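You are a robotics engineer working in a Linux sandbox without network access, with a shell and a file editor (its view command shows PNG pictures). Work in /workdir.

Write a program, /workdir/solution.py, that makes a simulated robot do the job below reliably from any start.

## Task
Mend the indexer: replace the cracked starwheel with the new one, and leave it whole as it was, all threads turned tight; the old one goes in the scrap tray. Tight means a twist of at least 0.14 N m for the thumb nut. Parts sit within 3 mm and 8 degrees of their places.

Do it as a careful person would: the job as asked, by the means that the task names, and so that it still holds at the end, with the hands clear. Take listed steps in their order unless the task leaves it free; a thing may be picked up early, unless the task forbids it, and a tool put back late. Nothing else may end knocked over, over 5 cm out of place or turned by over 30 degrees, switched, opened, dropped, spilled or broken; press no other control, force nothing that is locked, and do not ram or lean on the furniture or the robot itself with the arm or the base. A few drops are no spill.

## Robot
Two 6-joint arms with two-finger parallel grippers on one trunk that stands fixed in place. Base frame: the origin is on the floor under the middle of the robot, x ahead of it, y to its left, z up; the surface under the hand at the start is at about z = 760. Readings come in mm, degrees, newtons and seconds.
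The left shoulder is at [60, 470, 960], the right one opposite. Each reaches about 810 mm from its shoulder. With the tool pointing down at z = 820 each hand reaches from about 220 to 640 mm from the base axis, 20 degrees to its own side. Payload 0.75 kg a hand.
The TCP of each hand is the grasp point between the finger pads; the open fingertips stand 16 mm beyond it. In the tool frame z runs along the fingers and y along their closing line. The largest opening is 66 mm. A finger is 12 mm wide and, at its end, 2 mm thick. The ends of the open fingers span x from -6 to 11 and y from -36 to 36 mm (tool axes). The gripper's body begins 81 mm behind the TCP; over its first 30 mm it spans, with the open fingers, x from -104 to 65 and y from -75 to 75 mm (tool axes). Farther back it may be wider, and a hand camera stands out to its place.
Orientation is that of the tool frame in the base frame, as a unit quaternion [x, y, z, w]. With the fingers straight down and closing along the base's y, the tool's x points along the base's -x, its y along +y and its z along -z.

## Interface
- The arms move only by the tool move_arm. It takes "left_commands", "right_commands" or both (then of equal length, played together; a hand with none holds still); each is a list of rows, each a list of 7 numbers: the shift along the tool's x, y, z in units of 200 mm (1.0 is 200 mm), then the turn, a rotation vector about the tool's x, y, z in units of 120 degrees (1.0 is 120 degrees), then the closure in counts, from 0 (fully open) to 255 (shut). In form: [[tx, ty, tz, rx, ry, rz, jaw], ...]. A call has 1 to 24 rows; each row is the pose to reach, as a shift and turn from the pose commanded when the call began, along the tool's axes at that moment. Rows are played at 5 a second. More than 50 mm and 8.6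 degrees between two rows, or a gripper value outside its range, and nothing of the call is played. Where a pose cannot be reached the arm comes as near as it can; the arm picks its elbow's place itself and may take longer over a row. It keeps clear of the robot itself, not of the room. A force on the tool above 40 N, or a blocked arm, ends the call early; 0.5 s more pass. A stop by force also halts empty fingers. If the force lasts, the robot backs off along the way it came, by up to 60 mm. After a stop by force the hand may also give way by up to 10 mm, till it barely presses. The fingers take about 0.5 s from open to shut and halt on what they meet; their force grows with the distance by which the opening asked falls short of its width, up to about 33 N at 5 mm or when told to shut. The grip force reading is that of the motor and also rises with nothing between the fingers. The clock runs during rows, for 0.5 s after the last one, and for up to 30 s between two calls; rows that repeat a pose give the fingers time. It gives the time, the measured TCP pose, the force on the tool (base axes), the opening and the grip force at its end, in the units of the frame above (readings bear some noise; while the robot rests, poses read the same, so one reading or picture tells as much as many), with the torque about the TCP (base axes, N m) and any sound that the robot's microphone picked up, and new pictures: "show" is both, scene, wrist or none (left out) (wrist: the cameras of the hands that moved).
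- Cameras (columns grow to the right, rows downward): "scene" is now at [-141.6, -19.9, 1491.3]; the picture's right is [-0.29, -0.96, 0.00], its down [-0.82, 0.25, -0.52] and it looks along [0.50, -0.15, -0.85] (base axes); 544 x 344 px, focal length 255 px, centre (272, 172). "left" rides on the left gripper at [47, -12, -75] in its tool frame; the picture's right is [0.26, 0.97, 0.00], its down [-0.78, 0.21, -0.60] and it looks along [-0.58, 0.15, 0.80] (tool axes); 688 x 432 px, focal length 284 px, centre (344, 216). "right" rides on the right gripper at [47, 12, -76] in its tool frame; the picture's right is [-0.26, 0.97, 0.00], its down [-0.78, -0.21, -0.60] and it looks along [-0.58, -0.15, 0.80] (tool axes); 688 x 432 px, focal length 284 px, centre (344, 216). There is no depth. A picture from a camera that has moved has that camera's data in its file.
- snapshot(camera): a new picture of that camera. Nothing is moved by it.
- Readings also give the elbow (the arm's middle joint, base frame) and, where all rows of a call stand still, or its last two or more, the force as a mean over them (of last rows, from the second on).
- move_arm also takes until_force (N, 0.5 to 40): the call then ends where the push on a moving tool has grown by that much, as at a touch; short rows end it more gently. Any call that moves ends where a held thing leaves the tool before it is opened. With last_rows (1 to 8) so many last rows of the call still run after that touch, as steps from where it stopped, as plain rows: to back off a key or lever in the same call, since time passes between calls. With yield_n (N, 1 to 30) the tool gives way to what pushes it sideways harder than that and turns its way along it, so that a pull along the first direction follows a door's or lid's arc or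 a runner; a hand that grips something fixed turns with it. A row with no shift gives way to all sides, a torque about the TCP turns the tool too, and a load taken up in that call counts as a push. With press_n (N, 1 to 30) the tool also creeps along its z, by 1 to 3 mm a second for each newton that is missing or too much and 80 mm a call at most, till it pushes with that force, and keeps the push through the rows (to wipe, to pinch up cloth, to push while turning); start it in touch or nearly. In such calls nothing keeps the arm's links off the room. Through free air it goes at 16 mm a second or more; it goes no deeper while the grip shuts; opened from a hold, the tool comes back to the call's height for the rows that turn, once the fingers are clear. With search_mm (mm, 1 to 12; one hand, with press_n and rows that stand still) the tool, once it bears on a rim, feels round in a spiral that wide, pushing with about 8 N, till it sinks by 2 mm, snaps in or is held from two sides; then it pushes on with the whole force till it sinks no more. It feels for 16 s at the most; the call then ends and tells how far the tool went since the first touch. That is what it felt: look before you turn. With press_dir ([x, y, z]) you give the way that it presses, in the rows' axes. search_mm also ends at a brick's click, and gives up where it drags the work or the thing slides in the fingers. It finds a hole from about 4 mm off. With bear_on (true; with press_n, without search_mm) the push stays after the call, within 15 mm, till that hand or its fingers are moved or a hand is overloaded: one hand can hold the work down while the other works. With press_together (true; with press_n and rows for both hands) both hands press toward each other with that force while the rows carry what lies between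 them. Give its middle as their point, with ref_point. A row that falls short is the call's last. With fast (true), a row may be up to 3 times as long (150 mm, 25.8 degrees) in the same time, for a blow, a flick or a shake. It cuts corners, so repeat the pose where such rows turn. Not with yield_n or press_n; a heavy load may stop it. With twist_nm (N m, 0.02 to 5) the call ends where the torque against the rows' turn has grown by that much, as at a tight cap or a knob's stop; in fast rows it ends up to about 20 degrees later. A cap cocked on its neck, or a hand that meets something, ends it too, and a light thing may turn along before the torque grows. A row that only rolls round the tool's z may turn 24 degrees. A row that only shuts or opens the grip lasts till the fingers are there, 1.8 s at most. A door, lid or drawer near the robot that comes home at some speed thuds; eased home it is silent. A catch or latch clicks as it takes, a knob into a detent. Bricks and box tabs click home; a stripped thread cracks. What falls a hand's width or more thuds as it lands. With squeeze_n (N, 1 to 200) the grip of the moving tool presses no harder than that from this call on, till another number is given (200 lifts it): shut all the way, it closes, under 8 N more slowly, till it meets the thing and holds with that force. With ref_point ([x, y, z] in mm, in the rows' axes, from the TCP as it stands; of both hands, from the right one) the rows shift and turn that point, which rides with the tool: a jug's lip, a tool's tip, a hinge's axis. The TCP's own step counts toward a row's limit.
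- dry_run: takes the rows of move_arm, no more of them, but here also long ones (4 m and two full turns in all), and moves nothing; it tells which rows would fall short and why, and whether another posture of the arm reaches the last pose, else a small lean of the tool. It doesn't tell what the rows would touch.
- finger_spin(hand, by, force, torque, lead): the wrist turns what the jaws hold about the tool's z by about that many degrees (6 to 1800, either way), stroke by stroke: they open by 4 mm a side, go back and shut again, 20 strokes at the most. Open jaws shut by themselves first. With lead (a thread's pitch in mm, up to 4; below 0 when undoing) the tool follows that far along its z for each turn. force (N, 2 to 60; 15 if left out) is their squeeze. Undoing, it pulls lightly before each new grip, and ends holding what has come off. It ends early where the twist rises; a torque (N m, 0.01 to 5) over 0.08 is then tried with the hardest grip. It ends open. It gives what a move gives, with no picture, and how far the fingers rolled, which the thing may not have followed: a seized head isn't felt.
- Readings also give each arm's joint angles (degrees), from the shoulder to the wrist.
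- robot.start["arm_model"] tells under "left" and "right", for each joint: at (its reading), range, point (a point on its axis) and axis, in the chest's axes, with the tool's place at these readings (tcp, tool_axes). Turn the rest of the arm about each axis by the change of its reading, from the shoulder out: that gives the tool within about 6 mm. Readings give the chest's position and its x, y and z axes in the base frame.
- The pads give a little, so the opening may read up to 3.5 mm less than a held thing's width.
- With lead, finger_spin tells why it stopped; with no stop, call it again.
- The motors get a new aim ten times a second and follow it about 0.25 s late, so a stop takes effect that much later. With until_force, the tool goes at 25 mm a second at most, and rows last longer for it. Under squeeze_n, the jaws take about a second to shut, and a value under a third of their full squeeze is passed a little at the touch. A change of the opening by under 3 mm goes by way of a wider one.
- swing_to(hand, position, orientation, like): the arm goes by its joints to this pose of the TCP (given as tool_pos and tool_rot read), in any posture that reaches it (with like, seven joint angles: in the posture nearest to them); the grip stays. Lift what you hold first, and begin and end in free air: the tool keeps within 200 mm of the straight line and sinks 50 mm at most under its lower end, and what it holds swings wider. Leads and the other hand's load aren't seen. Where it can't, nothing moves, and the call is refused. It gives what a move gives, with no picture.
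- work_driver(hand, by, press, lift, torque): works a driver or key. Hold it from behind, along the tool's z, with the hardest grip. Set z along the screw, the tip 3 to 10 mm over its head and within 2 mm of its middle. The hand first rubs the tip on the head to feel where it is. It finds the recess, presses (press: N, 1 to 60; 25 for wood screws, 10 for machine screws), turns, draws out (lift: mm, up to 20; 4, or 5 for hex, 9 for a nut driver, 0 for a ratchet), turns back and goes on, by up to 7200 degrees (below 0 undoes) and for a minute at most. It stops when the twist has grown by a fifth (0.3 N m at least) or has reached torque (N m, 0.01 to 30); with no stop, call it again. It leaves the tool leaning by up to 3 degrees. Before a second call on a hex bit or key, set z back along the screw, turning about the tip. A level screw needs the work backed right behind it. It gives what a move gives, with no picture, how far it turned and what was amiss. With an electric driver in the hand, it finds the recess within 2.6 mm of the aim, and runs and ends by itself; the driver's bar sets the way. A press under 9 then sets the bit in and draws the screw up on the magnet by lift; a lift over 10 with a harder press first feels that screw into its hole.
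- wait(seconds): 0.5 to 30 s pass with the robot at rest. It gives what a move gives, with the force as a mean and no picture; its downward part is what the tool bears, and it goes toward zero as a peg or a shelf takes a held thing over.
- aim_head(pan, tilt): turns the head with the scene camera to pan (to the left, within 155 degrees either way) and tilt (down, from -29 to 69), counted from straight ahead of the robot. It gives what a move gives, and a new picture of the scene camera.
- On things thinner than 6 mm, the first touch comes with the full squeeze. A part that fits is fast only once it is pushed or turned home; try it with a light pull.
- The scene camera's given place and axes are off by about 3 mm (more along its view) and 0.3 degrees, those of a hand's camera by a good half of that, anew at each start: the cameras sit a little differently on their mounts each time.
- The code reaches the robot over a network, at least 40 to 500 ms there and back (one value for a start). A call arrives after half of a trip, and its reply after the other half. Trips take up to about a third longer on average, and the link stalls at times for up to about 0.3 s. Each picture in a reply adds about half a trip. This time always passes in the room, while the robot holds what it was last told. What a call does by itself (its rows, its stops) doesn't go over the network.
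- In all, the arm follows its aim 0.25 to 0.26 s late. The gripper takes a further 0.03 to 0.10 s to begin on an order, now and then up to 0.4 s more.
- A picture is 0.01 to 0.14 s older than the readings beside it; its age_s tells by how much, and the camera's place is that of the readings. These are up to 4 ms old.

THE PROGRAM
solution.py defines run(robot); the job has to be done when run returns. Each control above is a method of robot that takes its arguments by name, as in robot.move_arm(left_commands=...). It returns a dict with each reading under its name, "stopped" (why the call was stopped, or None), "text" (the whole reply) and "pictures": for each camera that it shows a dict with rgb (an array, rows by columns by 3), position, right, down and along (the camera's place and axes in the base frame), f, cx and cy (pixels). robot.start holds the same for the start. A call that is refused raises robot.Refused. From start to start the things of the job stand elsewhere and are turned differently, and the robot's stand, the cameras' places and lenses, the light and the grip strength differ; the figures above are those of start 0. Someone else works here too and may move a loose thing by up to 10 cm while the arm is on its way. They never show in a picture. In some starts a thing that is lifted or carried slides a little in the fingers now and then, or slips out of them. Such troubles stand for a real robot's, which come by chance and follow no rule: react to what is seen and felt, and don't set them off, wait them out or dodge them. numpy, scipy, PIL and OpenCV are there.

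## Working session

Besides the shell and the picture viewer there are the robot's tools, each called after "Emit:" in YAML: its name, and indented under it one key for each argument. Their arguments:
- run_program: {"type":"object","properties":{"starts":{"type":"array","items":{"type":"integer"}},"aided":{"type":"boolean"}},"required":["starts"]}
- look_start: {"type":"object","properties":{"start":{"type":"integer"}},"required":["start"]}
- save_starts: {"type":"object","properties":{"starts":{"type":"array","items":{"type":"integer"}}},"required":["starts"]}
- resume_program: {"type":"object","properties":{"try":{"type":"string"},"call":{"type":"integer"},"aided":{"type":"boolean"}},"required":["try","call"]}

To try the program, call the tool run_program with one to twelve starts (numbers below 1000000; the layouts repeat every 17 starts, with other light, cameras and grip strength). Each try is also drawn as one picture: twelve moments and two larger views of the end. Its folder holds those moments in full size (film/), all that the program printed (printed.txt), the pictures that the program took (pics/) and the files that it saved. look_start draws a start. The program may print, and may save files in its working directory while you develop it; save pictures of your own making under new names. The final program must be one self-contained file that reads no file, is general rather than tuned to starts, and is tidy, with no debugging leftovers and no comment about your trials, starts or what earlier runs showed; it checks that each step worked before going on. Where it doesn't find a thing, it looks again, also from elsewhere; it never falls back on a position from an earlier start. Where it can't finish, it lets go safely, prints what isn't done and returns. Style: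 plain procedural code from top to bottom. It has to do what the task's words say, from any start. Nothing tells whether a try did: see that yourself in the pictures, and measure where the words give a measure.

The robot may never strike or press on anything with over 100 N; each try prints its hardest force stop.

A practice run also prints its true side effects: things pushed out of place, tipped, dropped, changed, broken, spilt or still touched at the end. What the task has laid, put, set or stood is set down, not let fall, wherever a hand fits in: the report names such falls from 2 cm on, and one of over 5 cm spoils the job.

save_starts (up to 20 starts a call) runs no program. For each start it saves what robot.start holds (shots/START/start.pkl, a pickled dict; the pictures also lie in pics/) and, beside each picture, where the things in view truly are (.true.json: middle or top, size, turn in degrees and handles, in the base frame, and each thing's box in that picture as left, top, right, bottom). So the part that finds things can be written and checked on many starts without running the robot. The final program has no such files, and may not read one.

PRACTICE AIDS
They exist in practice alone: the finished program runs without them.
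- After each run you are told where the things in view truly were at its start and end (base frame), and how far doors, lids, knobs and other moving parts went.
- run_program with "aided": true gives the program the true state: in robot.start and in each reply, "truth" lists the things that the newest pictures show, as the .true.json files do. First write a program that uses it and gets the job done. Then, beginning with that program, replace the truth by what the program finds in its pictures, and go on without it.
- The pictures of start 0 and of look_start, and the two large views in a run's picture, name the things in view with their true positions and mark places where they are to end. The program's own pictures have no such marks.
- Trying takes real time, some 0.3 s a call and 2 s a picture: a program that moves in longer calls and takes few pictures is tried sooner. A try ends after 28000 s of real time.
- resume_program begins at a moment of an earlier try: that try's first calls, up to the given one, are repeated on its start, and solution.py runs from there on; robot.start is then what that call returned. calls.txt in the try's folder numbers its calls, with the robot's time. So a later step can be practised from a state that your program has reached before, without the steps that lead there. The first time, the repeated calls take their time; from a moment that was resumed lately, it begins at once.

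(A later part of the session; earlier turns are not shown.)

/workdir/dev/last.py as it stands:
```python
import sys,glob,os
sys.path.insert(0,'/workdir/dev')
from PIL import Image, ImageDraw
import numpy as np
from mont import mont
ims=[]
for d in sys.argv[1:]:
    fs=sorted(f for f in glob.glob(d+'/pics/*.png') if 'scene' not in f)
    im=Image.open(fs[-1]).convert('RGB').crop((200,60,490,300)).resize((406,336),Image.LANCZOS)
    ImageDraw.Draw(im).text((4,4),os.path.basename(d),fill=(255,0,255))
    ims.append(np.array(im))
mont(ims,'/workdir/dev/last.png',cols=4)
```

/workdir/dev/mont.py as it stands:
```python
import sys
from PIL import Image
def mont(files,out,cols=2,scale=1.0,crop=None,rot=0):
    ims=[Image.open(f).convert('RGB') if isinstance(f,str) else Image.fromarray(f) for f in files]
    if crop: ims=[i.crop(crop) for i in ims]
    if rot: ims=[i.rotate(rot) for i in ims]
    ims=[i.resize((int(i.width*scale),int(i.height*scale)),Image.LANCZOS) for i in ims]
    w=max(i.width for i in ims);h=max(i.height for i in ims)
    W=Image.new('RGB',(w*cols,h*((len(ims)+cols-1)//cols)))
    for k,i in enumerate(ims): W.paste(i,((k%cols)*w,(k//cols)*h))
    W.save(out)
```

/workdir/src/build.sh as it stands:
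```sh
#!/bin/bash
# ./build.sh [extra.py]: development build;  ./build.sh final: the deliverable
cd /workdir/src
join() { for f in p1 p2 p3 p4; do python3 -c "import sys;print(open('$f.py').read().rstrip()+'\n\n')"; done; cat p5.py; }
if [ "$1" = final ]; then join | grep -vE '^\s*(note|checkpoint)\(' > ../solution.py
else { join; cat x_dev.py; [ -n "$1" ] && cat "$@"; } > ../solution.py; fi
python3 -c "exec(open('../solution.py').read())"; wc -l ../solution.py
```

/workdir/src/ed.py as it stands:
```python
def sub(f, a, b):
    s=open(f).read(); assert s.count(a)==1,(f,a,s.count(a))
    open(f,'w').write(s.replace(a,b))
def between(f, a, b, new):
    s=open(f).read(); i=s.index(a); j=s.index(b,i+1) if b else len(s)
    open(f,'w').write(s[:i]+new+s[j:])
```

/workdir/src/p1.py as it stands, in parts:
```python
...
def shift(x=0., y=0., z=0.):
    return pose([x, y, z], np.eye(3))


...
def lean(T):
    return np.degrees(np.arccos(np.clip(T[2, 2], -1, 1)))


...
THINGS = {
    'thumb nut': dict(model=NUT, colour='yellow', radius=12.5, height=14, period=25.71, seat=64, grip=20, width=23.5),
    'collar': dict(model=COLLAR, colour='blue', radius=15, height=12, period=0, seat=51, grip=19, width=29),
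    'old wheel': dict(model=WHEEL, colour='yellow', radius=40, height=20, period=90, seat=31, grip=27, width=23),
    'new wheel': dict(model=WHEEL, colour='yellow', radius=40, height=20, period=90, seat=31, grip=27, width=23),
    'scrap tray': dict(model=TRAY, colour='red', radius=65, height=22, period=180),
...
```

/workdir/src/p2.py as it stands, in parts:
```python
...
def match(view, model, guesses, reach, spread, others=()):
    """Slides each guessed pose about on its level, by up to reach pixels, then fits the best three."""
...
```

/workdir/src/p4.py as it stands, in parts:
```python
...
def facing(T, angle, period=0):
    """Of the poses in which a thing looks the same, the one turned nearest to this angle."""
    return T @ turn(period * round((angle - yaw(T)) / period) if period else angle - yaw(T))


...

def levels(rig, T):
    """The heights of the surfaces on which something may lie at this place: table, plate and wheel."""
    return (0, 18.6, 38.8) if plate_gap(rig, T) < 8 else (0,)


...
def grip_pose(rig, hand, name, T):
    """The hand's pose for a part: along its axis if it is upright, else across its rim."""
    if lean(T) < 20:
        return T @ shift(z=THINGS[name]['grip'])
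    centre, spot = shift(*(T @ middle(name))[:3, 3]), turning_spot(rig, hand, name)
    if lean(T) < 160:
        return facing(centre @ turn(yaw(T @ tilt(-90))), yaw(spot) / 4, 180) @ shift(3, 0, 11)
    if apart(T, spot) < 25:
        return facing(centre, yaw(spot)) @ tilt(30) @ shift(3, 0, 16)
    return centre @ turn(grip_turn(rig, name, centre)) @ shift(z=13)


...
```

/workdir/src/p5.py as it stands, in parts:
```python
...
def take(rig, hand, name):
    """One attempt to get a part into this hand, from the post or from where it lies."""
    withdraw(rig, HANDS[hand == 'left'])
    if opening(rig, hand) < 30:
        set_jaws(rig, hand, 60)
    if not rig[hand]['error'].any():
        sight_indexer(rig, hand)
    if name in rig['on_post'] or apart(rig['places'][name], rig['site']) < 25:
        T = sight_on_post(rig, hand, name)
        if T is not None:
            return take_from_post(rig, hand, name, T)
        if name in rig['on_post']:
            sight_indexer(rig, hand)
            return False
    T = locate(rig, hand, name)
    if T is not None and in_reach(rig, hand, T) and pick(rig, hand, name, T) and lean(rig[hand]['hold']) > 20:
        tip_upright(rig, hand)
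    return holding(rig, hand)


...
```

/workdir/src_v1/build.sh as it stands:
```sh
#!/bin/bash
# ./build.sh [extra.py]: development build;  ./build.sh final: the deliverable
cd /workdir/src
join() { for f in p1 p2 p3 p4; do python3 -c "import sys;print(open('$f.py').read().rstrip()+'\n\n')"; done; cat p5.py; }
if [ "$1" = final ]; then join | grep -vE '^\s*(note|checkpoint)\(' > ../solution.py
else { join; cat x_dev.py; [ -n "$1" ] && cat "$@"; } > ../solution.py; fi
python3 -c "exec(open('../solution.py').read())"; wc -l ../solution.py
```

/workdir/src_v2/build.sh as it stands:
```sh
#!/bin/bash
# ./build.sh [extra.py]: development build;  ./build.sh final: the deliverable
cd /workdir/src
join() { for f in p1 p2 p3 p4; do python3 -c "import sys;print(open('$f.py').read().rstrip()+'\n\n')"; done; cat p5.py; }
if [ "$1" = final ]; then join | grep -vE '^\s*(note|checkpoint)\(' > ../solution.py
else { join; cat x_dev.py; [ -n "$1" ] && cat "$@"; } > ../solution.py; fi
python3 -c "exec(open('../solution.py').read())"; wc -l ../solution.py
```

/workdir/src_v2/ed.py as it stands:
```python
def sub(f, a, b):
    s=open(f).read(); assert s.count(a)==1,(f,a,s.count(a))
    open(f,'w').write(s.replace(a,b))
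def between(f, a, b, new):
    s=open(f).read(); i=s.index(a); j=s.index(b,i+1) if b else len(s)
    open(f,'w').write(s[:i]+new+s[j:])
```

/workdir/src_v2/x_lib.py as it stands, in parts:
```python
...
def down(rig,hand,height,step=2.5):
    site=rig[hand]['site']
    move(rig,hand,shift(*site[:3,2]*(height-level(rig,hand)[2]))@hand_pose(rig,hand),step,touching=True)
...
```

Emit:
resume_program:
  try: "022_start103"
  call: 242
  aided: true

```text
start 103: the program ran to its end; ended at 478 s after 69 calls; force stops 0; side effects: geneva collar on the floor; picture: runs/035_start103/film.png
truly, at the start (base frame, mm): new starwheel middle [378.0, -336.0, 770.0], turned -124.0 degrees; thrust collar middle [410.0, -38.0, 817.0], turned -90.0 degrees; thumb nut middle [410.0, -38.0, 831.0], turned -90.0 degrees; cracked starwheel middle [410.0, -38.0, 801.0], turned -90.0 degrees; scrap tray top [320.0, 120.0, 764.0], turned -90.0 degrees; scrap tray middle [320.0, 120.0, 771.0], turned -90.0 degrees; driver disc middle [412.0, -95.0, 794.0], turned to 0.0 degrees (shut 0.0, open 360.0); indexer leaflet middle [494.0, 272.0, 893.0], turned -89.0 degrees
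truly, at the end (base frame, mm): new starwheel middle [410.0, -38.0, 801.0], turned -91.0 degrees; thumb nut middle [301.0, -117.0, 767.0], turned -14.0 degrees; cracked starwheel middle [320.0, 121.0, 774.0], turned -90.0 degrees; scrap tray top [320.0, 120.0, 764.0], turned -90.0 degrees; driver disc middle [412.0, -95.0, 794.0], turned to -0.8 degrees (shut 0.0, open 360.0); scrap tray middle [320.0, 120.0, 771.0], turned -90.0 degrees; indexer leaflet middle [494.0, 272.0, 893.0], turned -89.0 degrees
truly, parts that move: driver disc turns from 0 (shut) to 360 (open) degrees: 0 at the start, -0.9 to 0 on the way, -0.8 at the end
0 call 261 dropped at [-108.5   -9.5   92. ] landed (array([-136.3,    9.3]), (0.0, -132.0, 180))
   recovered in 10 calls; tilt now (180,)
1 call 276 dropped at [-109.8   -9.7   88.8] landed (array([-118.3,  -50.7]), (0.0, 62.0, 0))
   recovered in 11 calls; tilt now (0,)
2 call 292 dropped at [-107.9   -8.6   91.1] landed (array([-54.3,  -2.7]), (19.0, 147.0, 0))
   recovered in 13 calls; tilt now (1,)
FLOOR
```

```bash
cd /workdir; awk '$1>=1107' runs/034_start106/notes.txt | grep -v '  fallen' | cut -c1-170 | head -36
```

```text
1157 located thumb nut 90.62 [378.3   2.5 772.7] (378.0, -7.0, -2.0, -148.0, 90)
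1160 closer thumb nut 0.79 [378.2   2.5 772.   39.1  86.8 -53.1]
1162 closer thumb nut 0.78 [378.1   2.9 772.7  39.6  86.5 -52.6]
1163       move r [384.5  -6.3 795.5] [ -0.1  -1.  -11.9  -0.1   0.5  -0.1] [-9.0, -12.5, 15.9] 40.30
```

```bash
cd /workdir; awk '$1>=1107 && $1<1200' runs/034_start106/notes.txt | awk '$5>.65 || $6>.65 || $7>.65' | cut -c1-120 | head -30; ls runs/034_start106/pics | grep png | tail -130 | head -60 | tr '\n' ' '
```

```text
1109    fallen [386.   0.] 0.42 0.40 0.81 89.79 [378.8   1.6 773.9]
1111    fallen [452. -82.] 0.76 0.42 0.74 133.27 [461.3 -76.4 779. ]
1114    fallen [452. -50.] 0.45 0.32 0.69 110.05 [459.4 -54.3 775.9]
1114    fallen [464. -64.] 0.35 0.29 0.74 68.06 [459.5 -55.2 770. ]
1128    fallen [460. -56.] 0.44 0.36 0.70 131.79 [451.6 -53.4 798.2]
1128    fallen [390.  98.] 0.42 0.35 0.70 119.91 [399.  110.3 776.4]
1130    fallen [454. -76.] 0.60 0.47 0.75 129.09 [448.6 -58.5 796.6]
1132    fallen [384.   0.] 0.45 0.35 0.82 89.53 [378.6   1.8 773.8]
1132    fallen [394.  96.] 0.44 0.41 0.74 134.88 [391.9 102.8 779.3]
1134    fallen [452. -84.] 0.72 0.67 0.56 112.65 [436.2 -57.8 796.9]
1137    fallen [450. -50.] 0.41 0.34 0.69 108.77 [457.6 -54.5 776. ]
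1137    fallen [462. -64.] 0.36 0.30 0.73 69.29 [457.8 -55.1 770.3]
1153    fallen [452. -76.] 0.60 0.55 0.80 130.37 [447.8 -59.2 797.3]
1155    fallen [384.   0.] 0.46 0.46 0.84 89.50 [378.9   2.7 772.1]
1155    fallen [394.  96.] 0.44 0.38 0.78 135.12 [392.7 103.5 779. ]
1157    fallen [384.  -8.] 0.43 0.45 0.84 90.62 [378.3   2.5 772.7]
1157    fallen [454. -86.] 0.72 0.41 0.73 48.49 [443.9 -59.3 784.2]
1157 located thumb nut 90.62 [378.3   2.5 772.7] (378.0, -7.0, -2.0, -148.0, 90)
1160 closer thumb nut 0.79 [378.2   2.5 772.   39.1  86.8 -53.1]
1162 closer thumb nut 0.78 [378.1   2.9 772.7  39.6  86.5 -52.6]
1163       move r [384.5  -6.3 795.5] [ -0.1  -1.  -11.9  -0.1   0.5  -0.1] [-9.0, -12.5, 15.9] 40.30
1168    fallen [390.  98.] 0.50 0.48 0.69 119.21 [399.4 110.2 776.3]
1170    fallen [384.  -8.] 0.54 0.54 0.71 76.70 [384.9 -10.5 770. ]
1170    fallen [476. -82.] 0.46 0.36 0.66 47.13 [450.9 -60.7 787.3]
1172    fallen [384.  -4.] 0.52 0.48 0.72 109.38 [404.   -7.6 777.4]
1172    fallen [450. -10.] 0.60 0.61 0.79 87.77 [446.6  -1.1 791.1]
1172    fallen [402. 106.] 0.60 0.46 0.71 56.00 [390.6 105.  766.9]
1186    fallen [466. -74.] 0.47 0.39 0.69 51.02 [457.2 -60.  765.9]
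1188    fallen [474. -80.] 0.43 0.36 0.76 50.20 [439.8 -47.7 806.2]
1190    fallen [384.  -6.] 0.57 0.52 0.77 67.71 [385.5   0.2 769.9]
399_right.png 401_right.png 404_right.png 406_right.png 416_right.png 418_right.png 420_right.png 423_right.png 426_right.png 441_right.png 443_right.png 446_right.png 448_right.png 462_right.png 464_right.png 466_right.png 470_right.png 472_right.png 486_right.png 488_right.png 491_right.png 493_right.png 504_right.png 506_right.png 509_right.png 511_right.png 525_right.png 527_right.png 530_right.png 532_right.png 546_right.png 548_right.png 550_right.png 553_right.png 556_right.png 568_right.png 570_right.png 572_right.png 574_right.png 583_right.png 585_right.png 588_right.png 591_right.png 604_right.png 606_right.png 609_right.png 611_right.png 625_right.png 627_right.png 629_right.png 632_right.png 634_right.png 647_right.png 649_right.png 652_right.png 655_right.png 665_right.png 667_right.png 669_right.png 672_right.png 
```

```bash
cd /workdir/src; cat > /tmp/e.py <<'E'
from ed import *
sub('p4.py','''def levels(rig, T):''','''def askew(name, T):
    """Whether the nut or the collar lies on its rim or upside down."""
    return 'wheel' not in name and lean(T) > 20


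def levels(rig, T):''')
sub('p4.py','''    if lean(T) < 20:
        return T @ shift(z=THINGS[name]['grip'])''','''    if not askew(name, T):
        return T @ shift(z=THINGS[name]['grip'])''')
sub('p4.py','''    if lean(T) < 20:
        T = facing(T, grip_turn''','''    if not askew(name, T):
        T = facing(T, grip_turn''')
sub('p5.py',"and lean(rig[hand]['hold']) > 20:","and askew(name, rig[hand]['hold']):")
E
PYTHONPATH=. python3 /tmp/e.py; cd ..; python3 - <<'E'
import glob,re,numpy as np
for f in sorted(glob.glob('/workdir/runs/0[12]*/notes.txt')):
    cur=None; g=None; out=[]
    for l in open(f):
        m=re.match(r'(\d+) grasp (\w+ ?\w*?) [\d.]+ \[(.*)\]',l)
        if m: cur=m.group(2); g=np.array(m.group(3).split(),float); continue
        m=re.match(r'(\d+) held ([\d.]+) \[(.*)\]',l)
        if m and g is not None:
            h=np.array(m.group(3).split(),float); d=h-g
            if np.abs(d[[0,2]]).max()>2.5 or np.abs(d[3:5]).max()>4: out.append(f'{m.group(1)} {cur} q{m.group(2)} {d.round(1)}'); g=h
        if 'left the tool' in l: out.append(l.split()[0]+' OUT '+str(cur))
    if out: print(f.split('/')[-2],out[:5])
E
```

```text
021_start23 ['262 OUT thumb nut']
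022_start110 ['185 collar q0.90 [ 0.7 -0.1  4.2  0.   0.   0.1]']
025_start209 ['108 OUT thumb nut']
029_start209 ['342 OUT thumb nut']
```

```bash
cd /workdir/src; ./build.sh
```

```text
1356 ../solution.py
```

Emit:
run_program:
  starts: [300,301,302,303,304,305,306,307,308,309,310,311]
  aided: false

```text
start 300: the program ran to its end; ended at 718 s after 388 calls; force stops 0; side effects: none; picture: runs/036_start300/film.png
truly, at the start (base frame, mm): new starwheel middle [442.0, -265.0, 770.0], turned -130.0 degrees; thrust collar middle [410.0, 12.0, 817.0], turned -90.0 degrees; thumb nut middle [410.0, 12.0, 831.0], turned -90.0 degrees; cracked starwheel middle [410.0, 12.0, 801.0], turned -90.0 degrees; scrap tray top [320.0, 170.0, 764.0], turned -90.0 degrees; driver disc middle [412.0, -45.0, 794.0], turned to 0.0 degrees (shut 0.0, open 360.0); scrap tray middle [320.0, 170.0, 771.0], turned -90.0 degrees; indexer leaflet middle [498.0, 311.0, 893.0], turned -89.0 degrees
truly, at the end (base frame, mm): new starwheel middle [410.0, 12.0, 801.0], turned -89.0 degrees; thrust collar middle [410.0, 12.0, 817.0], turned -74.0 degrees; thumb nut middle [410.0, 12.0, 831.0], turned -109.0 degrees; cracked starwheel middle [332.0, 165.0, 774.0], turned -88.0 degrees; scrap tray top [320.0, 170.0, 764.0], turned -90.0 degrees; scrap tray middle [320.0, 170.0, 771.0], turned -90.0 degrees; indexer leaflet middle [498.0, 311.0, 893.0], turned -89.0 degrees; driver disc middle [412.0, -45.0, 794.0], turned to 0.6 degrees (shut 0.0, open 360.0)
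truly, parts that move: driver disc turns from 0 (shut) to 360 (open) degrees: 0 at the start, -0.2 to 0.6 on the way, 0.6 at the end
The indexer is mended and the cracked starwheel is in the scrap tray.

start 301: the program ran to its end; ended at 693 s after 397 calls; force stops 0; side effects: none; picture: runs/036_start301/film.png
truly, at the start (base frame, mm): new starwheel middle [424.0, -152.0, 770.0], turned -82.0 degrees; thrust collar middle [410.0, 12.0, 817.0], turned -90.0 degrees; thumb nut middle [410.0, 12.0, 831.0], turned -90.0 degrees; cracked starwheel middle [410.0, 12.0, 801.0], turned -90.0 degrees; scrap tray top [320.0, 170.0, 764.0], turned -90.0 degrees; scrap tray middle [320.0, 170.0, 771.0], turned -90.0 degrees; driver disc middle [412.0, -45.0, 794.0], turned to 0.0 degrees (shut 0.0, open 360.0); indexer leaflet middle [493.0, 321.0, 893.0], turned -89.0 degrees
truly, at the end (base frame, mm): new starwheel middle [410.0, 12.0, 801.0], turned -90.0 degrees; thrust collar middle [410.0, 12.0, 817.0], turned -90.0 degrees; thumb nut middle [410.0, 12.0, 831.0], turned -112.0 degrees; cracked starwheel middle [322.0, 163.0, 774.0], turned -89.0 degrees; scrap tray top [320.0, 170.0, 764.0], turned -90.0 degrees; scrap tray middle [320.0, 170.0, 771.0], turned -90.0 degrees; indexer leaflet middle [493.0, 321.0, 893.0], turned -89.0 degrees; driver disc middle [412.0, -45.0, 794.0], turned to 0.0 degrees (shut 0.0, open 360.0)
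truly, parts that move: driver disc turns from 0 (shut) to 360 (open) degrees: 0 at the start, 0 to 0 on the way, 0 at the end
The indexer is mended and the cracked starwheel is in the scrap tray.

start 302: the program ran to its end; ended at 659 s after 417 calls; force stops 0; side effects: none; picture: runs/036_start302/film.png
truly, at the start (base frame, mm): new starwheel middle [352.0, -281.0, 770.0], turned 118.0 degrees; thrust collar middle [410.0, 12.0, 817.0], turned -90.0 degrees; thumb nut middle [410.0, 12.0, 831.0], turned -90.0 degrees; cracked starwheel middle [410.0, 12.0, 801.0], turned -90.0 degrees; scrap tray top [320.0, 170.0, 764.0], turned -90.0 degrees; driver disc middle [412.0, -45.0, 794.0], turned to 0.0 degrees (shut 0.0, open 360.0); scrap tray middle [320.0, 170.0, 771.0], turned -90.0 degrees; indexer leaflet middle [495.0, 327.0, 893.0], turned -91.0 degrees
truly, at the end (base frame, mm): new starwheel middle [410.0, 12.0, 801.0], turned -180.0 degrees; thrust collar middle [410.0, 12.0, 817.0], turned -90.0 degrees; thumb nut middle [410.0, 12.0, 831.0], turned -111.0 degrees; cracked starwheel middle [324.0, 164.0, 774.0], turned -90.0 degrees; scrap tray top [320.0, 170.0, 764.0], turned -90.0 degrees; scrap tray middle [320.0, 170.0, 771.0], turned -90.0 degrees; indexer leaflet middle [495.0, 327.0, 893.0], turned -91.0 degrees; driver disc middle [412.0, -45.0, 794.0], turned to -1.1 degrees (shut 0.0, open 360.0)
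truly, parts that move: driver disc turns from 0 (shut) to 360 (open) degrees: 0 at the start, -1.1 to 0 on the way, -1.1 at the end
The indexer is mended and the cracked starwheel is in the scrap tray.

start 303: the program ran to its end; ended at 704 s after 459 calls; force stops 0; side effects: none; picture: runs/036_start303/film.png
truly, at the start (base frame, mm): new starwheel middle [315.0, -176.0, 770.0], turned 42.0 degrees; thrust collar middle [410.0, 12.0, 817.0], turned -90.0 degrees; thumb nut middle [410.0, 12.0, 831.0], turned -90.0 degrees; cracked starwheel middle [410.0, 12.0, 801.0], turned -90.0 degrees; scrap tray top [320.0, 170.0, 764.0], turned -90.0 degrees; scrap tray middle [320.0, 170.0, 771.0], turned -90.0 degrees; driver disc middle [412.0, -45.0, 794.0], turned to 0.0 degrees (shut 0.0, open 360.0); indexer leaflet middle [501.0, 325.0, 893.0], turned -90.0 degrees
truly, at the end (base frame, mm): new starwheel middle [410.0, 12.0, 801.0], turned 91.0 degrees; thrust collar middle [410.0, 12.0, 817.0], turned -92.0 degrees; thumb nut middle [410.0, 12.0, 831.0], turned -111.0 degrees; cracked starwheel middle [322.0, 169.0, 774.0], turned -90.0 degrees; scrap tray top [320.0, 170.0, 764.0], turned -90.0 degrees; scrap tray middle [320.0, 170.0, 771.0], turned -90.0 degrees; indexer leaflet middle [501.0, 325.0, 893.0], turned -90.0 degrees; driver disc middle [412.0, -45.0, 794.0], turned to -0.3 degrees (shut 0.0, open 360.0)
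truly, parts that move: driver disc turns from 0 (shut) to 360 (open) degrees: 0 at the start, -0.4 to 0 on the way, -0.3 at the end
The indexer is mended and the cracked starwheel is in the scrap tray.

start 304: the program ran to its end; ended at 734 s after 401 calls; force stops 0; side effects: none; picture: runs/036_start304/film.png
truly, at the start (base frame, mm): new starwheel middle [480.0, -116.0, 770.0], turned 36.0 degrees; cracked starwheel middle [460.0, 62.0, 801.0], turned -90.0 degrees; scrap tray top [370.0, 220.0, 764.0], turned -90.0 degrees; driver disc middle [462.0, 5.0, 794.0], turned to 0.0 degrees (shut 0.0, open 360.0); scrap tray middle [370.0, 220.0, 771.0], turned -90.0 degrees; indexer leaflet middle [551.0, 375.0, 893.0], turned -90.0 degrees
truly, at the end (base frame, mm): new starwheel middle [460.0, 62.0, 801.0], turned 90.0 degrees; thrust collar middle [460.0, 62.0, 817.0], turned -90.0 degrees; thumb nut middle [460.0, 62.0, 831.0], turned -113.0 degrees; cracked starwheel middle [374.0, 222.0, 774.0], turned -90.0 degrees; scrap tray top [370.0, 220.0, 764.0], turned -90.0 degrees; scrap tray middle [370.0, 220.0, 771.0], turned -90.0 degrees; indexer leaflet middle [551.0, 375.0, 893.0], turned -90.0 degrees
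truly, parts that move: driver disc turns from 0 (shut) to 360 (open) degrees: 0 at the start, -0.6 to 0 on the way, -0.4 at the end
The indexer is mended and the cracked starwheel is in the scrap tray.

start 305: the program ran to its end; ended at 642 s after 434 calls; force stops 0; side effects: none; picture: runs/036_start305/film.png
truly, at the start (base frame, mm): new starwheel middle [480.0, -173.0, 770.0], turned -60.0 degrees; thrust collar middle [410.0, 12.0, 817.0], turned -90.0 degrees; thumb nut middle [410.0, 12.0, 831.0], turned -90.0 degrees; cracked starwheel middle [410.0, 12.0, 801.0], turned -90.0 degrees; scrap tray top [320.0, 170.0, 764.0], turned -90.0 degrees; driver disc middle [412.0, -45.0, 794.0], turned to 0.0 degrees (shut 0.0, open 360.0); scrap tray middle [320.0, 170.0, 771.0], turned -90.0 degrees; indexer leaflet middle [501.0, 325.0, 893.0], turned -90.0 degrees
truly, at the end (base frame, mm): new starwheel middle [410.0, 12.0, 801.0], turned 0.0 degrees; thrust collar middle [410.0, 12.0, 817.0], turned -75.0 degrees; thumb nut middle [410.0, 12.0, 831.0], turned -92.0 degrees; cracked starwheel middle [324.0, 161.0, 774.0], turned -94.0 degrees; scrap tray top [320.0, 170.0, 764.0], turned -90.0 degrees; scrap tray middle [320.0, 170.0, 771.0], turned -90.0 degrees; indexer leaflet middle [501.0, 325.0, 893.0], turned -90.0 degrees; driver disc middle [412.0, -45.0, 794.0], turned to -0.2 degrees (shut 0.0, open 360.0)
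truly, parts that move: driver disc turns from 0 (shut) to 360 (open) degrees: 0 at the start, -0.3 to 0 on the way, -0.2 at the end
The indexer is mended and the cracked starwheel is in the scrap tray.

start 306: the program ran to its end; ended at 652 s after 423 calls; force stops 0; side effects: none; picture: runs/036_start306/film.png
truly, at the start (base frame, mm): new starwheel middle [362.0, -214.0, 770.0], turned 16.0 degrees; thrust collar middle [410.0, 12.0, 817.0], turned -90.0 degrees; thumb nut middle [410.0, 12.0, 831.0], turned -90.0 degrees; cracked starwheel middle [410.0, 12.0, 801.0], turned -90.0 degrees; scrap tray top [320.0, 170.0, 764.0], turned -90.0 degrees; scrap tray middle [320.0, 170.0, 771.0], turned -90.0 degrees; driver disc middle [412.0, -45.0, 794.0], turned to 0.0 degrees (shut 0.0, open 360.0); indexer leaflet middle [501.0, 325.0, 893.0], turned -90.0 degrees
truly, at the end (base frame, mm): new starwheel middle [410.0, 12.0, 801.0], turned 0.0 degrees; thrust collar middle [410.0, 12.0, 817.0], turned -90.0 degrees; thumb nut middle [410.0, 12.0, 831.0], turned -103.0 degrees; cracked starwheel middle [326.0, 162.0, 774.0], turned -90.0 degrees; scrap tray top [320.0, 170.0, 764.0], turned -90.0 degrees; scrap tray middle [320.0, 170.0, 771.0], turned -90.0 degrees; indexer leaflet middle [501.0, 325.0, 893.0], turned -90.0 degrees; driver disc middle [412.0, -45.0, 794.0], turned to -0.0 degrees (shut 0.0, open 360.0)
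truly, parts that move: driver disc turns from 0 (shut) to 360 (open) degrees: 0 at the start, 0 to 0 on the way, -0 at the end
The indexer is mended and the cracked starwheel is in the scrap tray.

start 307: the program ran to its end; ended at 688 s after 376 calls; force stops 0; side effects: none; picture: runs/036_start307/film.png
truly, at the start (base frame, mm): new starwheel middle [378.0, -336.0, 770.0], turned -124.0 degrees; thrust collar middle [410.0, -38.0, 817.0], turned -90.0 degrees; thumb nut middle [410.0, -38.0, 831.0], turned -90.0 degrees; cracked starwheel middle [410.0, -38.0, 801.0], turned -90.0 degrees; scrap tray top [320.0, 120.0, 764.0], turned -90.0 degrees; scrap tray middle [320.0, 120.0, 771.0], turned -90.0 degrees; indexer leaflet middle [494.0, 272.0, 893.0], turned -89.0 degrees; driver disc middle [412.0, -95.0, 794.0], turned to 0.0 degrees (shut 0.0, open 360.0); model carrier middle [671.0, 302.0, 805.0], turned -91.0 degrees
truly, at the end (base frame, mm): new starwheel middle [410.0, -38.0, 801.0], turned -91.0 degrees; thrust collar middle [410.0, -38.0, 817.0], turned -91.0 degrees; thumb nut middle [410.0, -38.0, 831.0], turned -11.0 degrees; cracked starwheel middle [323.0, 113.0, 774.0], turned -90.0 degrees; scrap tray top [320.0, 120.0, 764.0], turned -90.0 degrees; indexer leaflet middle [494.0, 272.0, 893.0], turned -89.0 degrees; scrap tray middle [320.0, 120.0, 771.0], turned -90.0 degrees; driver disc middle [412.0, -95.0, 794.0], turned to 0.1 degrees (shut 0.0, open 360.0)
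truly, parts that move: driver disc turns from 0 (shut) to 360 (open) degrees: 0 at the start, -0.1 to 0.1 on the way, 0.1 at the end
The indexer is mended and the cracked starwheel is in the scrap tray.

start 308: the program ran to its end; ended at 579 s after 388 calls; force stops 0; side effects: none; picture: runs/036_start308/film.png
truly, at the start (base frame, mm): new starwheel middle [397.0, -158.0, 770.0], turned -174.0 degrees; thrust collar middle [410.0, 12.0, 817.0], turned -90.0 degrees; thumb nut middle [410.0, 12.0, 831.0], turned -90.0 degrees; cracked starwheel middle [410.0, 12.0, 801.0], turned -90.0 degrees; scrap tray top [320.0, 170.0, 764.0], turned -90.0 degrees; driver disc middle [412.0, -45.0, 794.0], turned to 0.0 degrees (shut 0.0, open 360.0); scrap tray middle [320.0, 170.0, 771.0], turned -90.0 degrees; indexer leaflet middle [493.0, 330.0, 893.0], turned -90.0 degrees
truly, at the end (base frame, mm): new starwheel middle [410.0, 12.0, 801.0], turned 180.0 degrees; thrust collar middle [410.0, 12.0, 817.0], turned -92.0 degrees; thumb nut middle [410.0, 12.0, 831.0], turned -116.0 degrees; cracked starwheel middle [324.0, 170.0, 774.0], turned -90.0 degrees; scrap tray top [320.0, 170.0, 764.0], turned -90.0 degrees; scrap tray middle [320.0, 170.0, 771.0], turned -90.0 degrees; indexer leaflet middle [493.0, 330.0, 893.0], turned -90.0 degrees; driver disc middle [412.0, -45.0, 794.0], turned to -0.1 degrees (shut 0.0, open 360.0)
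truly, parts that move: driver disc turns from 0 (shut) to 360 (open) degrees: 0 at the start, -0.1 to 0 on the way, -0.1 at the end
The indexer is mended and the cracked starwheel is in the scrap tray.

start 309: the program ran to its end; ended at 544 s after 383 calls; force stops 0; side effects: none; picture: runs/036_start309/film.png
truly, at the start (base frame, mm): new starwheel middle [324.0, -274.0, 770.0], turned -46.0 degrees; thrust collar middle [410.0, -38.0, 817.0], turned -90.0 degrees; thumb nut middle [410.0, -38.0, 831.0], turned -90.0 degrees; cracked starwheel middle [410.0, -38.0, 801.0], turned -90.0 degrees; scrap tray top [320.0, 120.0, 764.0], turned -90.0 degrees; scrap tray middle [320.0, 120.0, 771.0], turned -90.0 degrees; driver disc middle [412.0, -95.0, 794.0], turned to 0.0 degrees (shut 0.0, open 360.0); indexer leaflet middle [495.0, 266.0, 893.0], turned -91.0 degrees
truly, at the end (base frame, mm): new starwheel middle [410.0, -38.0, 801.0], turned 0.0 degrees; cracked starwheel middle [325.0, 114.0, 774.0], turned -90.0 degrees; scrap tray top [320.0, 120.0, 764.0], turned -90.0 degrees; indexer leaflet middle [495.0, 266.0, 893.0], turned -91.0 degrees; scrap tray middle [320.0, 120.0, 771.0], turned -90.0 degrees; driver disc middle [412.0, -95.0, 794.0], turned to -0.2 degrees (shut 0.0, open 360.0)
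truly, parts that move: driver disc turns from 0 (shut) to 360 (open) degrees: 0 at the start, -0.2 to 0 on the way, -0.2 at the end
The indexer is mended and the cracked starwheel is in the scrap tray.

start 310: the program ran to its end; ended at 601 s after 402 calls; force stops 0; side effects: none; picture: runs/036_start310/film.png
truly, at the start (base frame, mm): new starwheel middle [480.0, -241.0, 770.0], turned -161.0 degrees; thrust collar middle [460.0, -38.0, 817.0], turned -90.0 degrees; thumb nut middle [460.0, -38.0, 831.0], turned -90.0 degrees; cracked starwheel middle [460.0, -38.0, 801.0], turned -90.0 degrees; scrap tray top [370.0, 120.0, 764.0], turned -90.0 degrees; scrap tray middle [370.0, 120.0, 771.0], turned -90.0 degrees; driver disc middle [462.0, -95.0, 794.0], turned to 0.0 degrees (shut 0.0, open 360.0); indexer leaflet middle [545.0, 297.0, 893.0], turned -91.0 degrees
truly, at the end (base frame, mm): new starwheel middle [460.0, -38.0, 801.0], turned -91.0 degrees; thrust collar middle [460.0, -38.0, 817.0], turned -91.0 degrees; thumb nut middle [460.0, -38.0, 831.0], turned -10.0 degrees; cracked starwheel middle [377.0, 117.0, 774.0], turned -90.0 degrees; scrap tray top [370.0, 120.0, 764.0], turned -90.0 degrees; indexer leaflet middle [545.0, 297.0, 893.0], turned -91.0 degrees; scrap tray middle [370.0, 120.0, 771.0], turned -90.0 degrees; driver disc middle [462.0, -95.0, 794.0], turned to 1.1 degrees (shut 0.0, open 360.0)
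truly, parts that move: driver disc turns from 0 (shut) to 360 (open) degrees: 0 at the start, -0.1 to 1.1 on the way, 1.1 at the end
The indexer is mended and the cracked starwheel is in the scrap tray.

start 311: the program ran to its end; ended at 562 s after 388 calls; force stops 0; side effects: none; picture: runs/036_start311/film.png
truly, at the start (base frame, mm): new starwheel middle [332.0, -176.0, 770.0], turned 133.0 degrees; thrust collar middle [410.0, 62.0, 817.0], turned -90.0 degrees; thumb nut middle [410.0, 62.0, 831.0], turned -90.0 degrees; cracked starwheel middle [410.0, 62.0, 801.0], turned -90.0 degrees; scrap tray top [320.0, 220.0, 764.0], turned -90.0 degrees; indexer leaflet middle [499.0, 359.0, 893.0], turned -90.0 degrees; scrap tray middle [320.0, 220.0, 771.0], turned -90.0 degrees; driver disc middle [412.0, 5.0, 794.0], turned to 0.0 degrees (shut 0.0, open 360.0); model carrier middle [671.0, 402.0, 805.0], turned -91.0 degrees
truly, at the end (base frame, mm): new starwheel middle [410.0, 62.0, 801.0], turned 179.0 degrees; thrust collar middle [410.0, 62.0, 817.0], turned -91.0 degrees; thumb nut middle [410.0, 62.0, 831.0], turned -111.0 degrees; cracked starwheel middle [327.0, 216.0, 774.0], turned -90.0 degrees; scrap tray top [320.0, 220.0, 764.0], turned -90.0 degrees; scrap tray middle [320.0, 220.0, 771.0], turned -90.0 degrees; indexer leaflet middle [499.0, 359.0, 893.0], turned -90.0 degrees; driver disc middle [412.0, 5.0, 794.0], turned to -0.1 degrees (shut 0.0, open 360.0)
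truly, parts that move: driver disc turns from 0 (shut) to 360 (open) degrees: 0 at the start, -0.1 to 0 on the way, -0.1 at the end
The indexer is mended and the cracked starwheel is in the scrap tray.
```

```bash
cd /workdir; cat dev/sm.py | head -40; python3 dev/sm.py runs/036_* | cut -c1-260; python3 dev/last.py runs/036_*
```

```text
import sys,re,pickle,numpy as np
for d in sys.argv[1:]:
    L=[l.split() for l in open(d+'/notes.txt') if l.strip() and l.split()[0].isdigit() and len(l.split())>1]
    def q(*key):
        out=[]
        for l in L:
            if tuple(l[1:1+len(key)])==key:
                out.append(float(next(x for x in l[1+len(key):] if re.fullmatch(r'-?\d+\.\d\d',x))))
        return out
    m=lambda *k:'%.2f/%d'%(min(q(*k),default=0),len(q(*k)))
    tight=[l for l in L if l[1]=='tighten']
    st,log=pickle.load(open(d+'/log.pkl','rb'))
    F=max(np.linalg.norm(r[h+'_contact_force']) for _,_,r in log for h in('left','right') if h+'_contact_force' in r)
    cnt=lambda k:sum(l[1]==k for l in L)
    print(d.split('_')[-1],'surv',m('survey','indexer'),'idx',m('indexer'),'site',m('site'),'post',m('on','post'),'sight',m('sight'),'closer',m('closer'),'held',m('held'),'lev',cnt('level'),'aim',cnt('aim'),'undo',cnt('undo'),'do',cnt('do'),'tight',len(tight),tight[-1][2:4] if tight else '','F%.0f'%F)
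start300 surv 0.88/1 idx 0.80/2 site 0.61/18 post 0.83/6 sight 0.70/8 closer 0.83/8 held 0.82/9 lev 12 aim 6 undo 18 do 18 tight 2 ['0.32', '0.08'] F19
start301 surv 0.88/1 idx 0.76/2 site 0.64/20 post 0.88/6 sight 0.80/8 closer 0.83/8 held 0.83/11 lev 12 aim 8 undo 18 do 18 tight 2 ['0.31', '0.10'] F19
start302 surv 0.89/1 idx 0.80/2 site 0.60/20 post 0.86/6 sight 0.81/8 closer 0.85/8 held 0.75/11 lev 13 aim 8 undo 18 do 18 tight 2 ['0.33', '0.09'] F16
start303 surv 0.90/1 idx 0.83/2 site 0.64/20 post 0.85/6 sight 0.17/12 closer 0.08/11 held 0.81/11 lev 13 aim 8 undo 18 do 18 tight 2 ['0.33', '0.08'] F15
start304 surv 0.91/1 idx 0.87/2 site 0.60/18 post 0.82/6 sight 0.46/10 closer 0.80/8 held 0.80/9 lev 12 aim 6 undo 18 do 18 tight 2 ['0.32', '0.08'] F22
start305 surv 0.88/1 idx 0.78/2 site 0.67/21 post 0.90/6 sight 0.80/8 closer 0.83/8 held 0.85/12 lev 11 aim 9 undo 18 do 18 tight 2 ['0.39', '0.10'] F20
start306 surv 0.89/1 idx 0.82/2 site 0.63/19 post 0.81/6 sight 0.78/8 closer 0.79/8 held 0.82/10 lev 11 aim 7 undo 18 do 18 tight 2 ['0.36', '0.10'] F19
start307 surv 0.89/1 idx 0.85/2 site 0.60/18 post 0.91/6 sight 0.86/8 closer 0.87/8 held 0.81/9 lev 12 aim 6 undo 19 do 18 tight 2 ['0.34', '0.10'] F16
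start308 surv 0.90/1 idx 0.84/2 site 0.66/18 post 0.86/6 sight 0.83/8 closer 0.85/8 held 0.88/9 lev 11 aim 6 undo 18 do 18 tight 2 ['0.40', '0.10'] F17
start309 surv 0.89/1 idx 0.81/2 site 0.64/18 post 0.87/6 sight 0.82/8 closer 0.84/8 held 0.87/9 lev 10 aim 6 undo 18 do 18 tight 2 ['0.33', '0.08'] F18
start310 surv 0.90/1 idx 0.86/2 site 0.62/18 post 0.91/6 sight 0.83/8 closer 0.84/8 held 0.85/9 lev 10 aim 6 undo 19 do 18 tight 2 ['0.32', '0.08'] F21
start311 surv 0.90/1 idx 0.84/2 site 0.65/21 post 0.89/6 sight 0.08/10 closer 0.00/9 held 0.86/12 lev 10 aim 9 undo 18 do 18 tight 2 ['0.30', '0.09'] F14
```

View /workdir/dev/last.png

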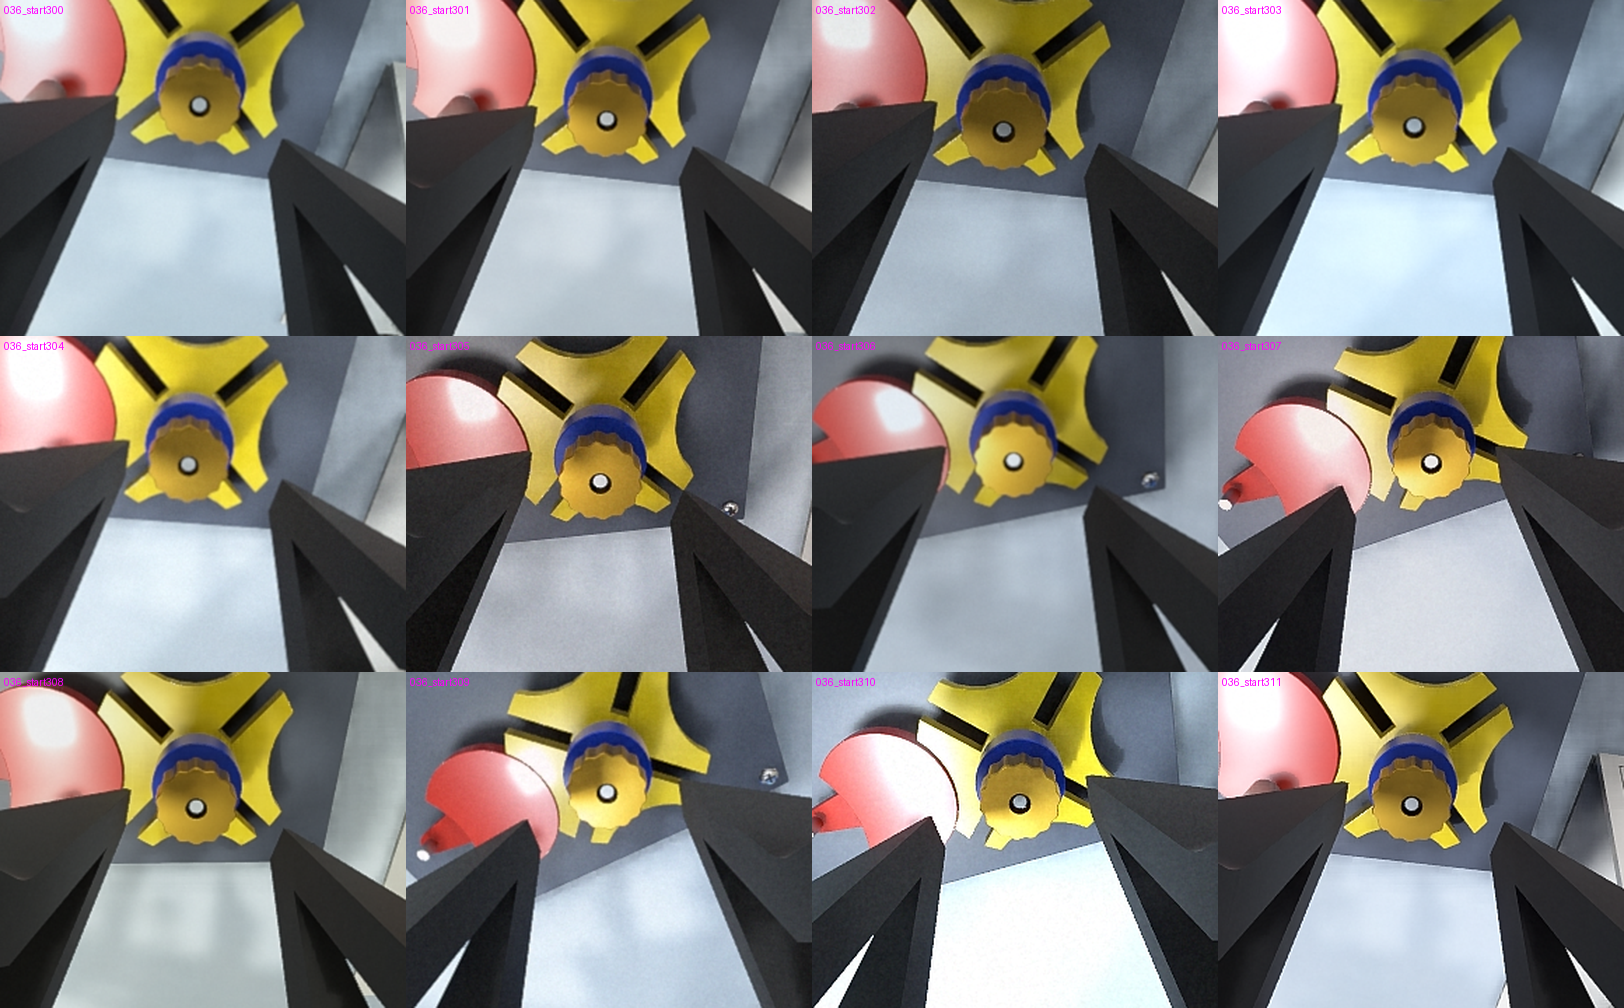

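```bash
cd /workdir; for s in 303 304 311; do echo == $s; grep -E ' (sight|closer|located|put|survey) ' runs/036_start$s/notes.txt | cut -c1-110; done
```

```text
== 303
7 survey indexer 0.90 [408.1  16.5 759.8   0.1   0.    0.1]
7 survey scrap tray [312.4 168.3 760.   -0.    0.1 -89.3] 
7 survey new wheel [ 313.6 -171.9  760.1    0.     0.    42.5] 
141 put thumb nut 4 [294.8  60.3 760.    0.    0.   -0.2] 
142 sight thumb nut 0.96 [294.6  60.4 758.9   0.    0.1   1.4] 
162 put collar 4 [243.5  35.9 760.    0.    0.   -0.1] 
163 sight collar 0.89 [242.8  36.2 758.9   0.1  -0.1   0.1] 
180 sight scrap tray 0.81 [ 319.4  174.8  760.2   -0.3   -0.5 -178.7] 
186 put old wheel 4 [320.3 173.3 760.    0.    0.    1.1] 
188 sight old wheel 0.81 [319.7 173.6 763.5   0.2  -0.7   1. ] 
188 located old wheel 0.71 [319.7 173.6 763.5] 
200 sight new wheel 0.92 [ 313.5 -167.8  760.3   -0.3   -0.7   39.4] 
200 located new wheel 0.74 [ 313.5 -167.8  760.3] 
203 closer new wheel 0.91 [ 314.2 -168.6  760.4    0.8   -1.   -51.2]
205 closer new wheel 0.93 [ 314.6 -169.4  760.4    1.    -1.1  -51.4]
214 put new wheel 0 [267.7 -47.8 760.    0.    0.    0.1] 
225 sight new wheel 0.82 [266.1 -48.6 759.4   0.5   0.    3.3] 
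225 located new wheel 0.54 [266.1 -48.6 759.4] 
228 closer new wheel 0.08 [274.  -54.  760.4   0.6   0.1 -25.3]
230 sight new wheel 0.17 [295.2 -70.2 759.8  -0.   -0.2  37.4] 
230 sight new wheel 0.86 [287.6 -95.6 759.1  -0.3  -0.3   3.2] 
230 located new wheel 0.42 [287.6 -95.6 759.1] 
239 sight new wheel 0.85 [287.1 -94.6 761.1  -0.4  -0.3   0.6] 
239 located new wheel 0.45 [287.1 -94.6 761.1] 
242 closer new wheel 0.88 [288.2 -94.4 761.   -0.2  -0.7   0.2]
244 closer new wheel 0.91 [288.8 -94.4 760.9  -0.1  -0.7  -0.3]
253 put new wheel 4 [268.  -46.1 760.    0.    0.    0.4] 
264 sight new wheel 0.80 [266.  -48.8 759.    0.6  -0.1   3.3] 
264 located new wheel 0.55 [266.  -48.8 759. ] 
267 closer new wheel 0.83 [266.2 -48.7 759.9   0.6   0.2   3.5]
269 closer new wheel 0.89 [266.7 -49.8 760.3   0.5   0.1   3.5]
299 sight collar 0.88 [242.4  37.1 757.9   0.   -0.    0. ] 
299 located collar 0.05 [242.4  37.1 757.9] 
302 closer collar 0.91 [242.9  36.9 758.7   0.1  -0.1   0.1]
304 closer collar 0.90 [243.1  36.4 758.9   0.2  -0.2   0.1]
323 sight thumb nut 0.92 [294.4  60.1 759.    0.    0.1  -0.3] 
323 located thumb nut 0.07 [294.4  60.1 759. ] 
326 closer thumb nut 0.95 [295.4  59.7 761.1   0.    0.1  -0.7]
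328 closer thumb nut 0.96 [295.5  59.3 761.9   0.    0.   -0.5]
== 304
6 survey indexer 0.91 [460.   54.4 759.9   0.    0.1   0.5]
6 survey scrap tray [365.5 205.3 759.9   0.    0.  -89.5] 
6 survey new wheel [ 478.6 -122.1  760.1   -0.     0.    35.4] 
127 put thumb nut 4 [347.   97.8 760.    0.    0.    0.6] 
128 sight thumb nut 0.94 [347.1  98.2 758.8   0.    0.    1.6] 
150 put collar 4 [293.9  79.7 760.    0.    0.    0.8] 
151 sight collar 0.89 [293.5  80.3 758.7   0.1  -0.1   0.7] 
169 sight scrap tray 0.61 [368.7 211.5 760.5  -2.4   0.  179.9] 
169 sight scrap tray 0.46 [361.  213.3 758.9  -0.1   0.9   3.1] 
174 survey scrap tray [365.5 205.3 759.9   0.    0.  -89.6] 
178 sight scrap tray 0.77 [374.2 214.2 762.5   0.2  -0.  -88.2] 
184 put old wheel 4 [375.3 214.1 760.    0.    0.    1.7] 
186 sight old wheel 0.78 [375.  214.8 763.4   0.3  -1.1   1.6] 
186 located old wheel 1.17 [375.  214.8 763.4] 
197 sight new wheel 0.91 [ 481.5 -125.5  759.7   -0.7   -0.3   36.7] 
197 located new wheel 0.77 [ 481.5 -125.5  759.7] 
200 closer new wheel 0.84 [ 481.1 -126.1  759.7    0.4   -0.7  -53.2]
203 closer new wheel 0.90 [ 481.4 -125.7  759.7    0.5   -0.5  -53.3]
216 put new wheel 4 [321.5   0.3 760.    0.    0.    0.7] 
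226 sight new wheel 0.78 [318.5   2.  759.9   0.6   0.4   1.2] 
226 located new wheel 0.71 [318.5   2.  759.9] 
229 closer new wheel 0.80 [319.7   0.8 760.5   0.4   0.5   1.6]
231 closer new wheel 0.83 [320.2   0.2 760.8   0.3   0.7   1.9]
256 sight collar 0.88 [292.1  80.6 757.7   0.   -0.1   0.7] 
256 located collar 0.06 [292.1  80.6 757.7] 
259 closer collar 0.90 [293.   79.8 758.3   0.1  -0.1   0. ]
261 closer collar 0.89 [293.6  79.6 758.9   0.1  -0.3  -0.1]
281 sight thumb nut 0.87 [346.7  98.8 758.4   0.    0.    2.5] 
281 located thumb nut 0.02 [346.7  98.8 758.4] 
284 closer thumb nut 0.95 [346.9  98.2 758.5   0.   -0.    1.1]
286 closer thumb nut 0.96 [346.8  98.  759.6   0.   -0.1   0.9]
== 311
6 survey indexer 0.90 [414.4  58.8 759.9  -0.   -0.   -0.5]
6 survey scrap tray [321.2 210.3 760.    0.    0.  -89.5] 
6 survey new wheel [ 335.  -179.4  760.1    0.     0.    41.2] 
117 put thumb nut 4 [302.9 104.8 760.    0.    0.   -0.4] 
118 sight thumb nut 0.96 [301.8 104.7 760.    0.   -0.   -0.4] 
138 put collar 4 [249.6  85.3 760.    0.    0.   -0.8] 
139 sight collar 0.96 [248.6  85.3 758.9   0.1  -0.1  -0.7] 
156 sight scrap tray 0.83 [332.4 213.7 765.1   0.6   1.  -89.9] 
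162 put old wheel 4 [331.9 214.5 760.    0.    0.    0. ] 
164 sight old wheel 0.88 [332.  212.6 763.7   0.2  -0.4  -0.2] 
164 located old wheel 0.48 [332.  212.6 763.7] 
176 sight new wheel 0.88 [ 337.  -180.   761.1   -0.2    0.1   44. ] 
176 located new wheel 0.20 [ 337.  -180.   761.1] 
179 closer new wheel 0.90 [ 336.6 -180.   761.2   -0.1    0.5  -45.8]
181 closer new wheel 0.89 [ 336.3 -179.7  761.4    0.1    0.7  -45.5]
191 put new wheel 4 [275.    1.  760.    0.    0.   -0.4] 
201 sight new wheel 0.87 [272.6   0.8 757.9   0.1   0.2  -2.1] 
201 located new wheel 0.20 [272.6   0.8 757.9] 
204 closer new wheel 0.88 [273.6   0.9 758.3   0.1   0.1  -1.9]
206 closer new wheel 0.91 [273.9   1.2 758.6   0.2   0.4  -1.6]
235 sight collar 0.95 [246.8  85.1 758.3   0.   -0.1  -0.7] 
235 located collar 0.07 [246.8  85.1 758.3] 
238 closer collar 0.98 [248.2  85.4 758.7   0.1  -0.1   0. ]
240 closer collar 0.93 [248.7  85.6 759.1   0.2  -0.3   0.1]
264 sight thumb nut 0.96 [301.4 103.9 758.6   0.    0.1  -0.6] 
264 located thumb nut 0.09 [301.4 103.9 758.6] 
267 closer thumb nut 0.00 [304.3 110.4 753.6   0.    0.1  -1.5]
269 sight thumb nut 0.08 [323.4  88.5 760.1   0.    0.    4.2] 
269 sight thumb nut 0.90 [270.6  12.9 759.1   0.1   0.   -0.9] 
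269 located thumb nut 0.10 [270.6  12.9 759.1] 
272 closer thumb nut 0.95 [270.2  13.4 759.5   0.1  -0.    1.2]
275 closer thumb nut 0.94 [270.9  13.4 759.3   0.1  -0.1   1.3]
```

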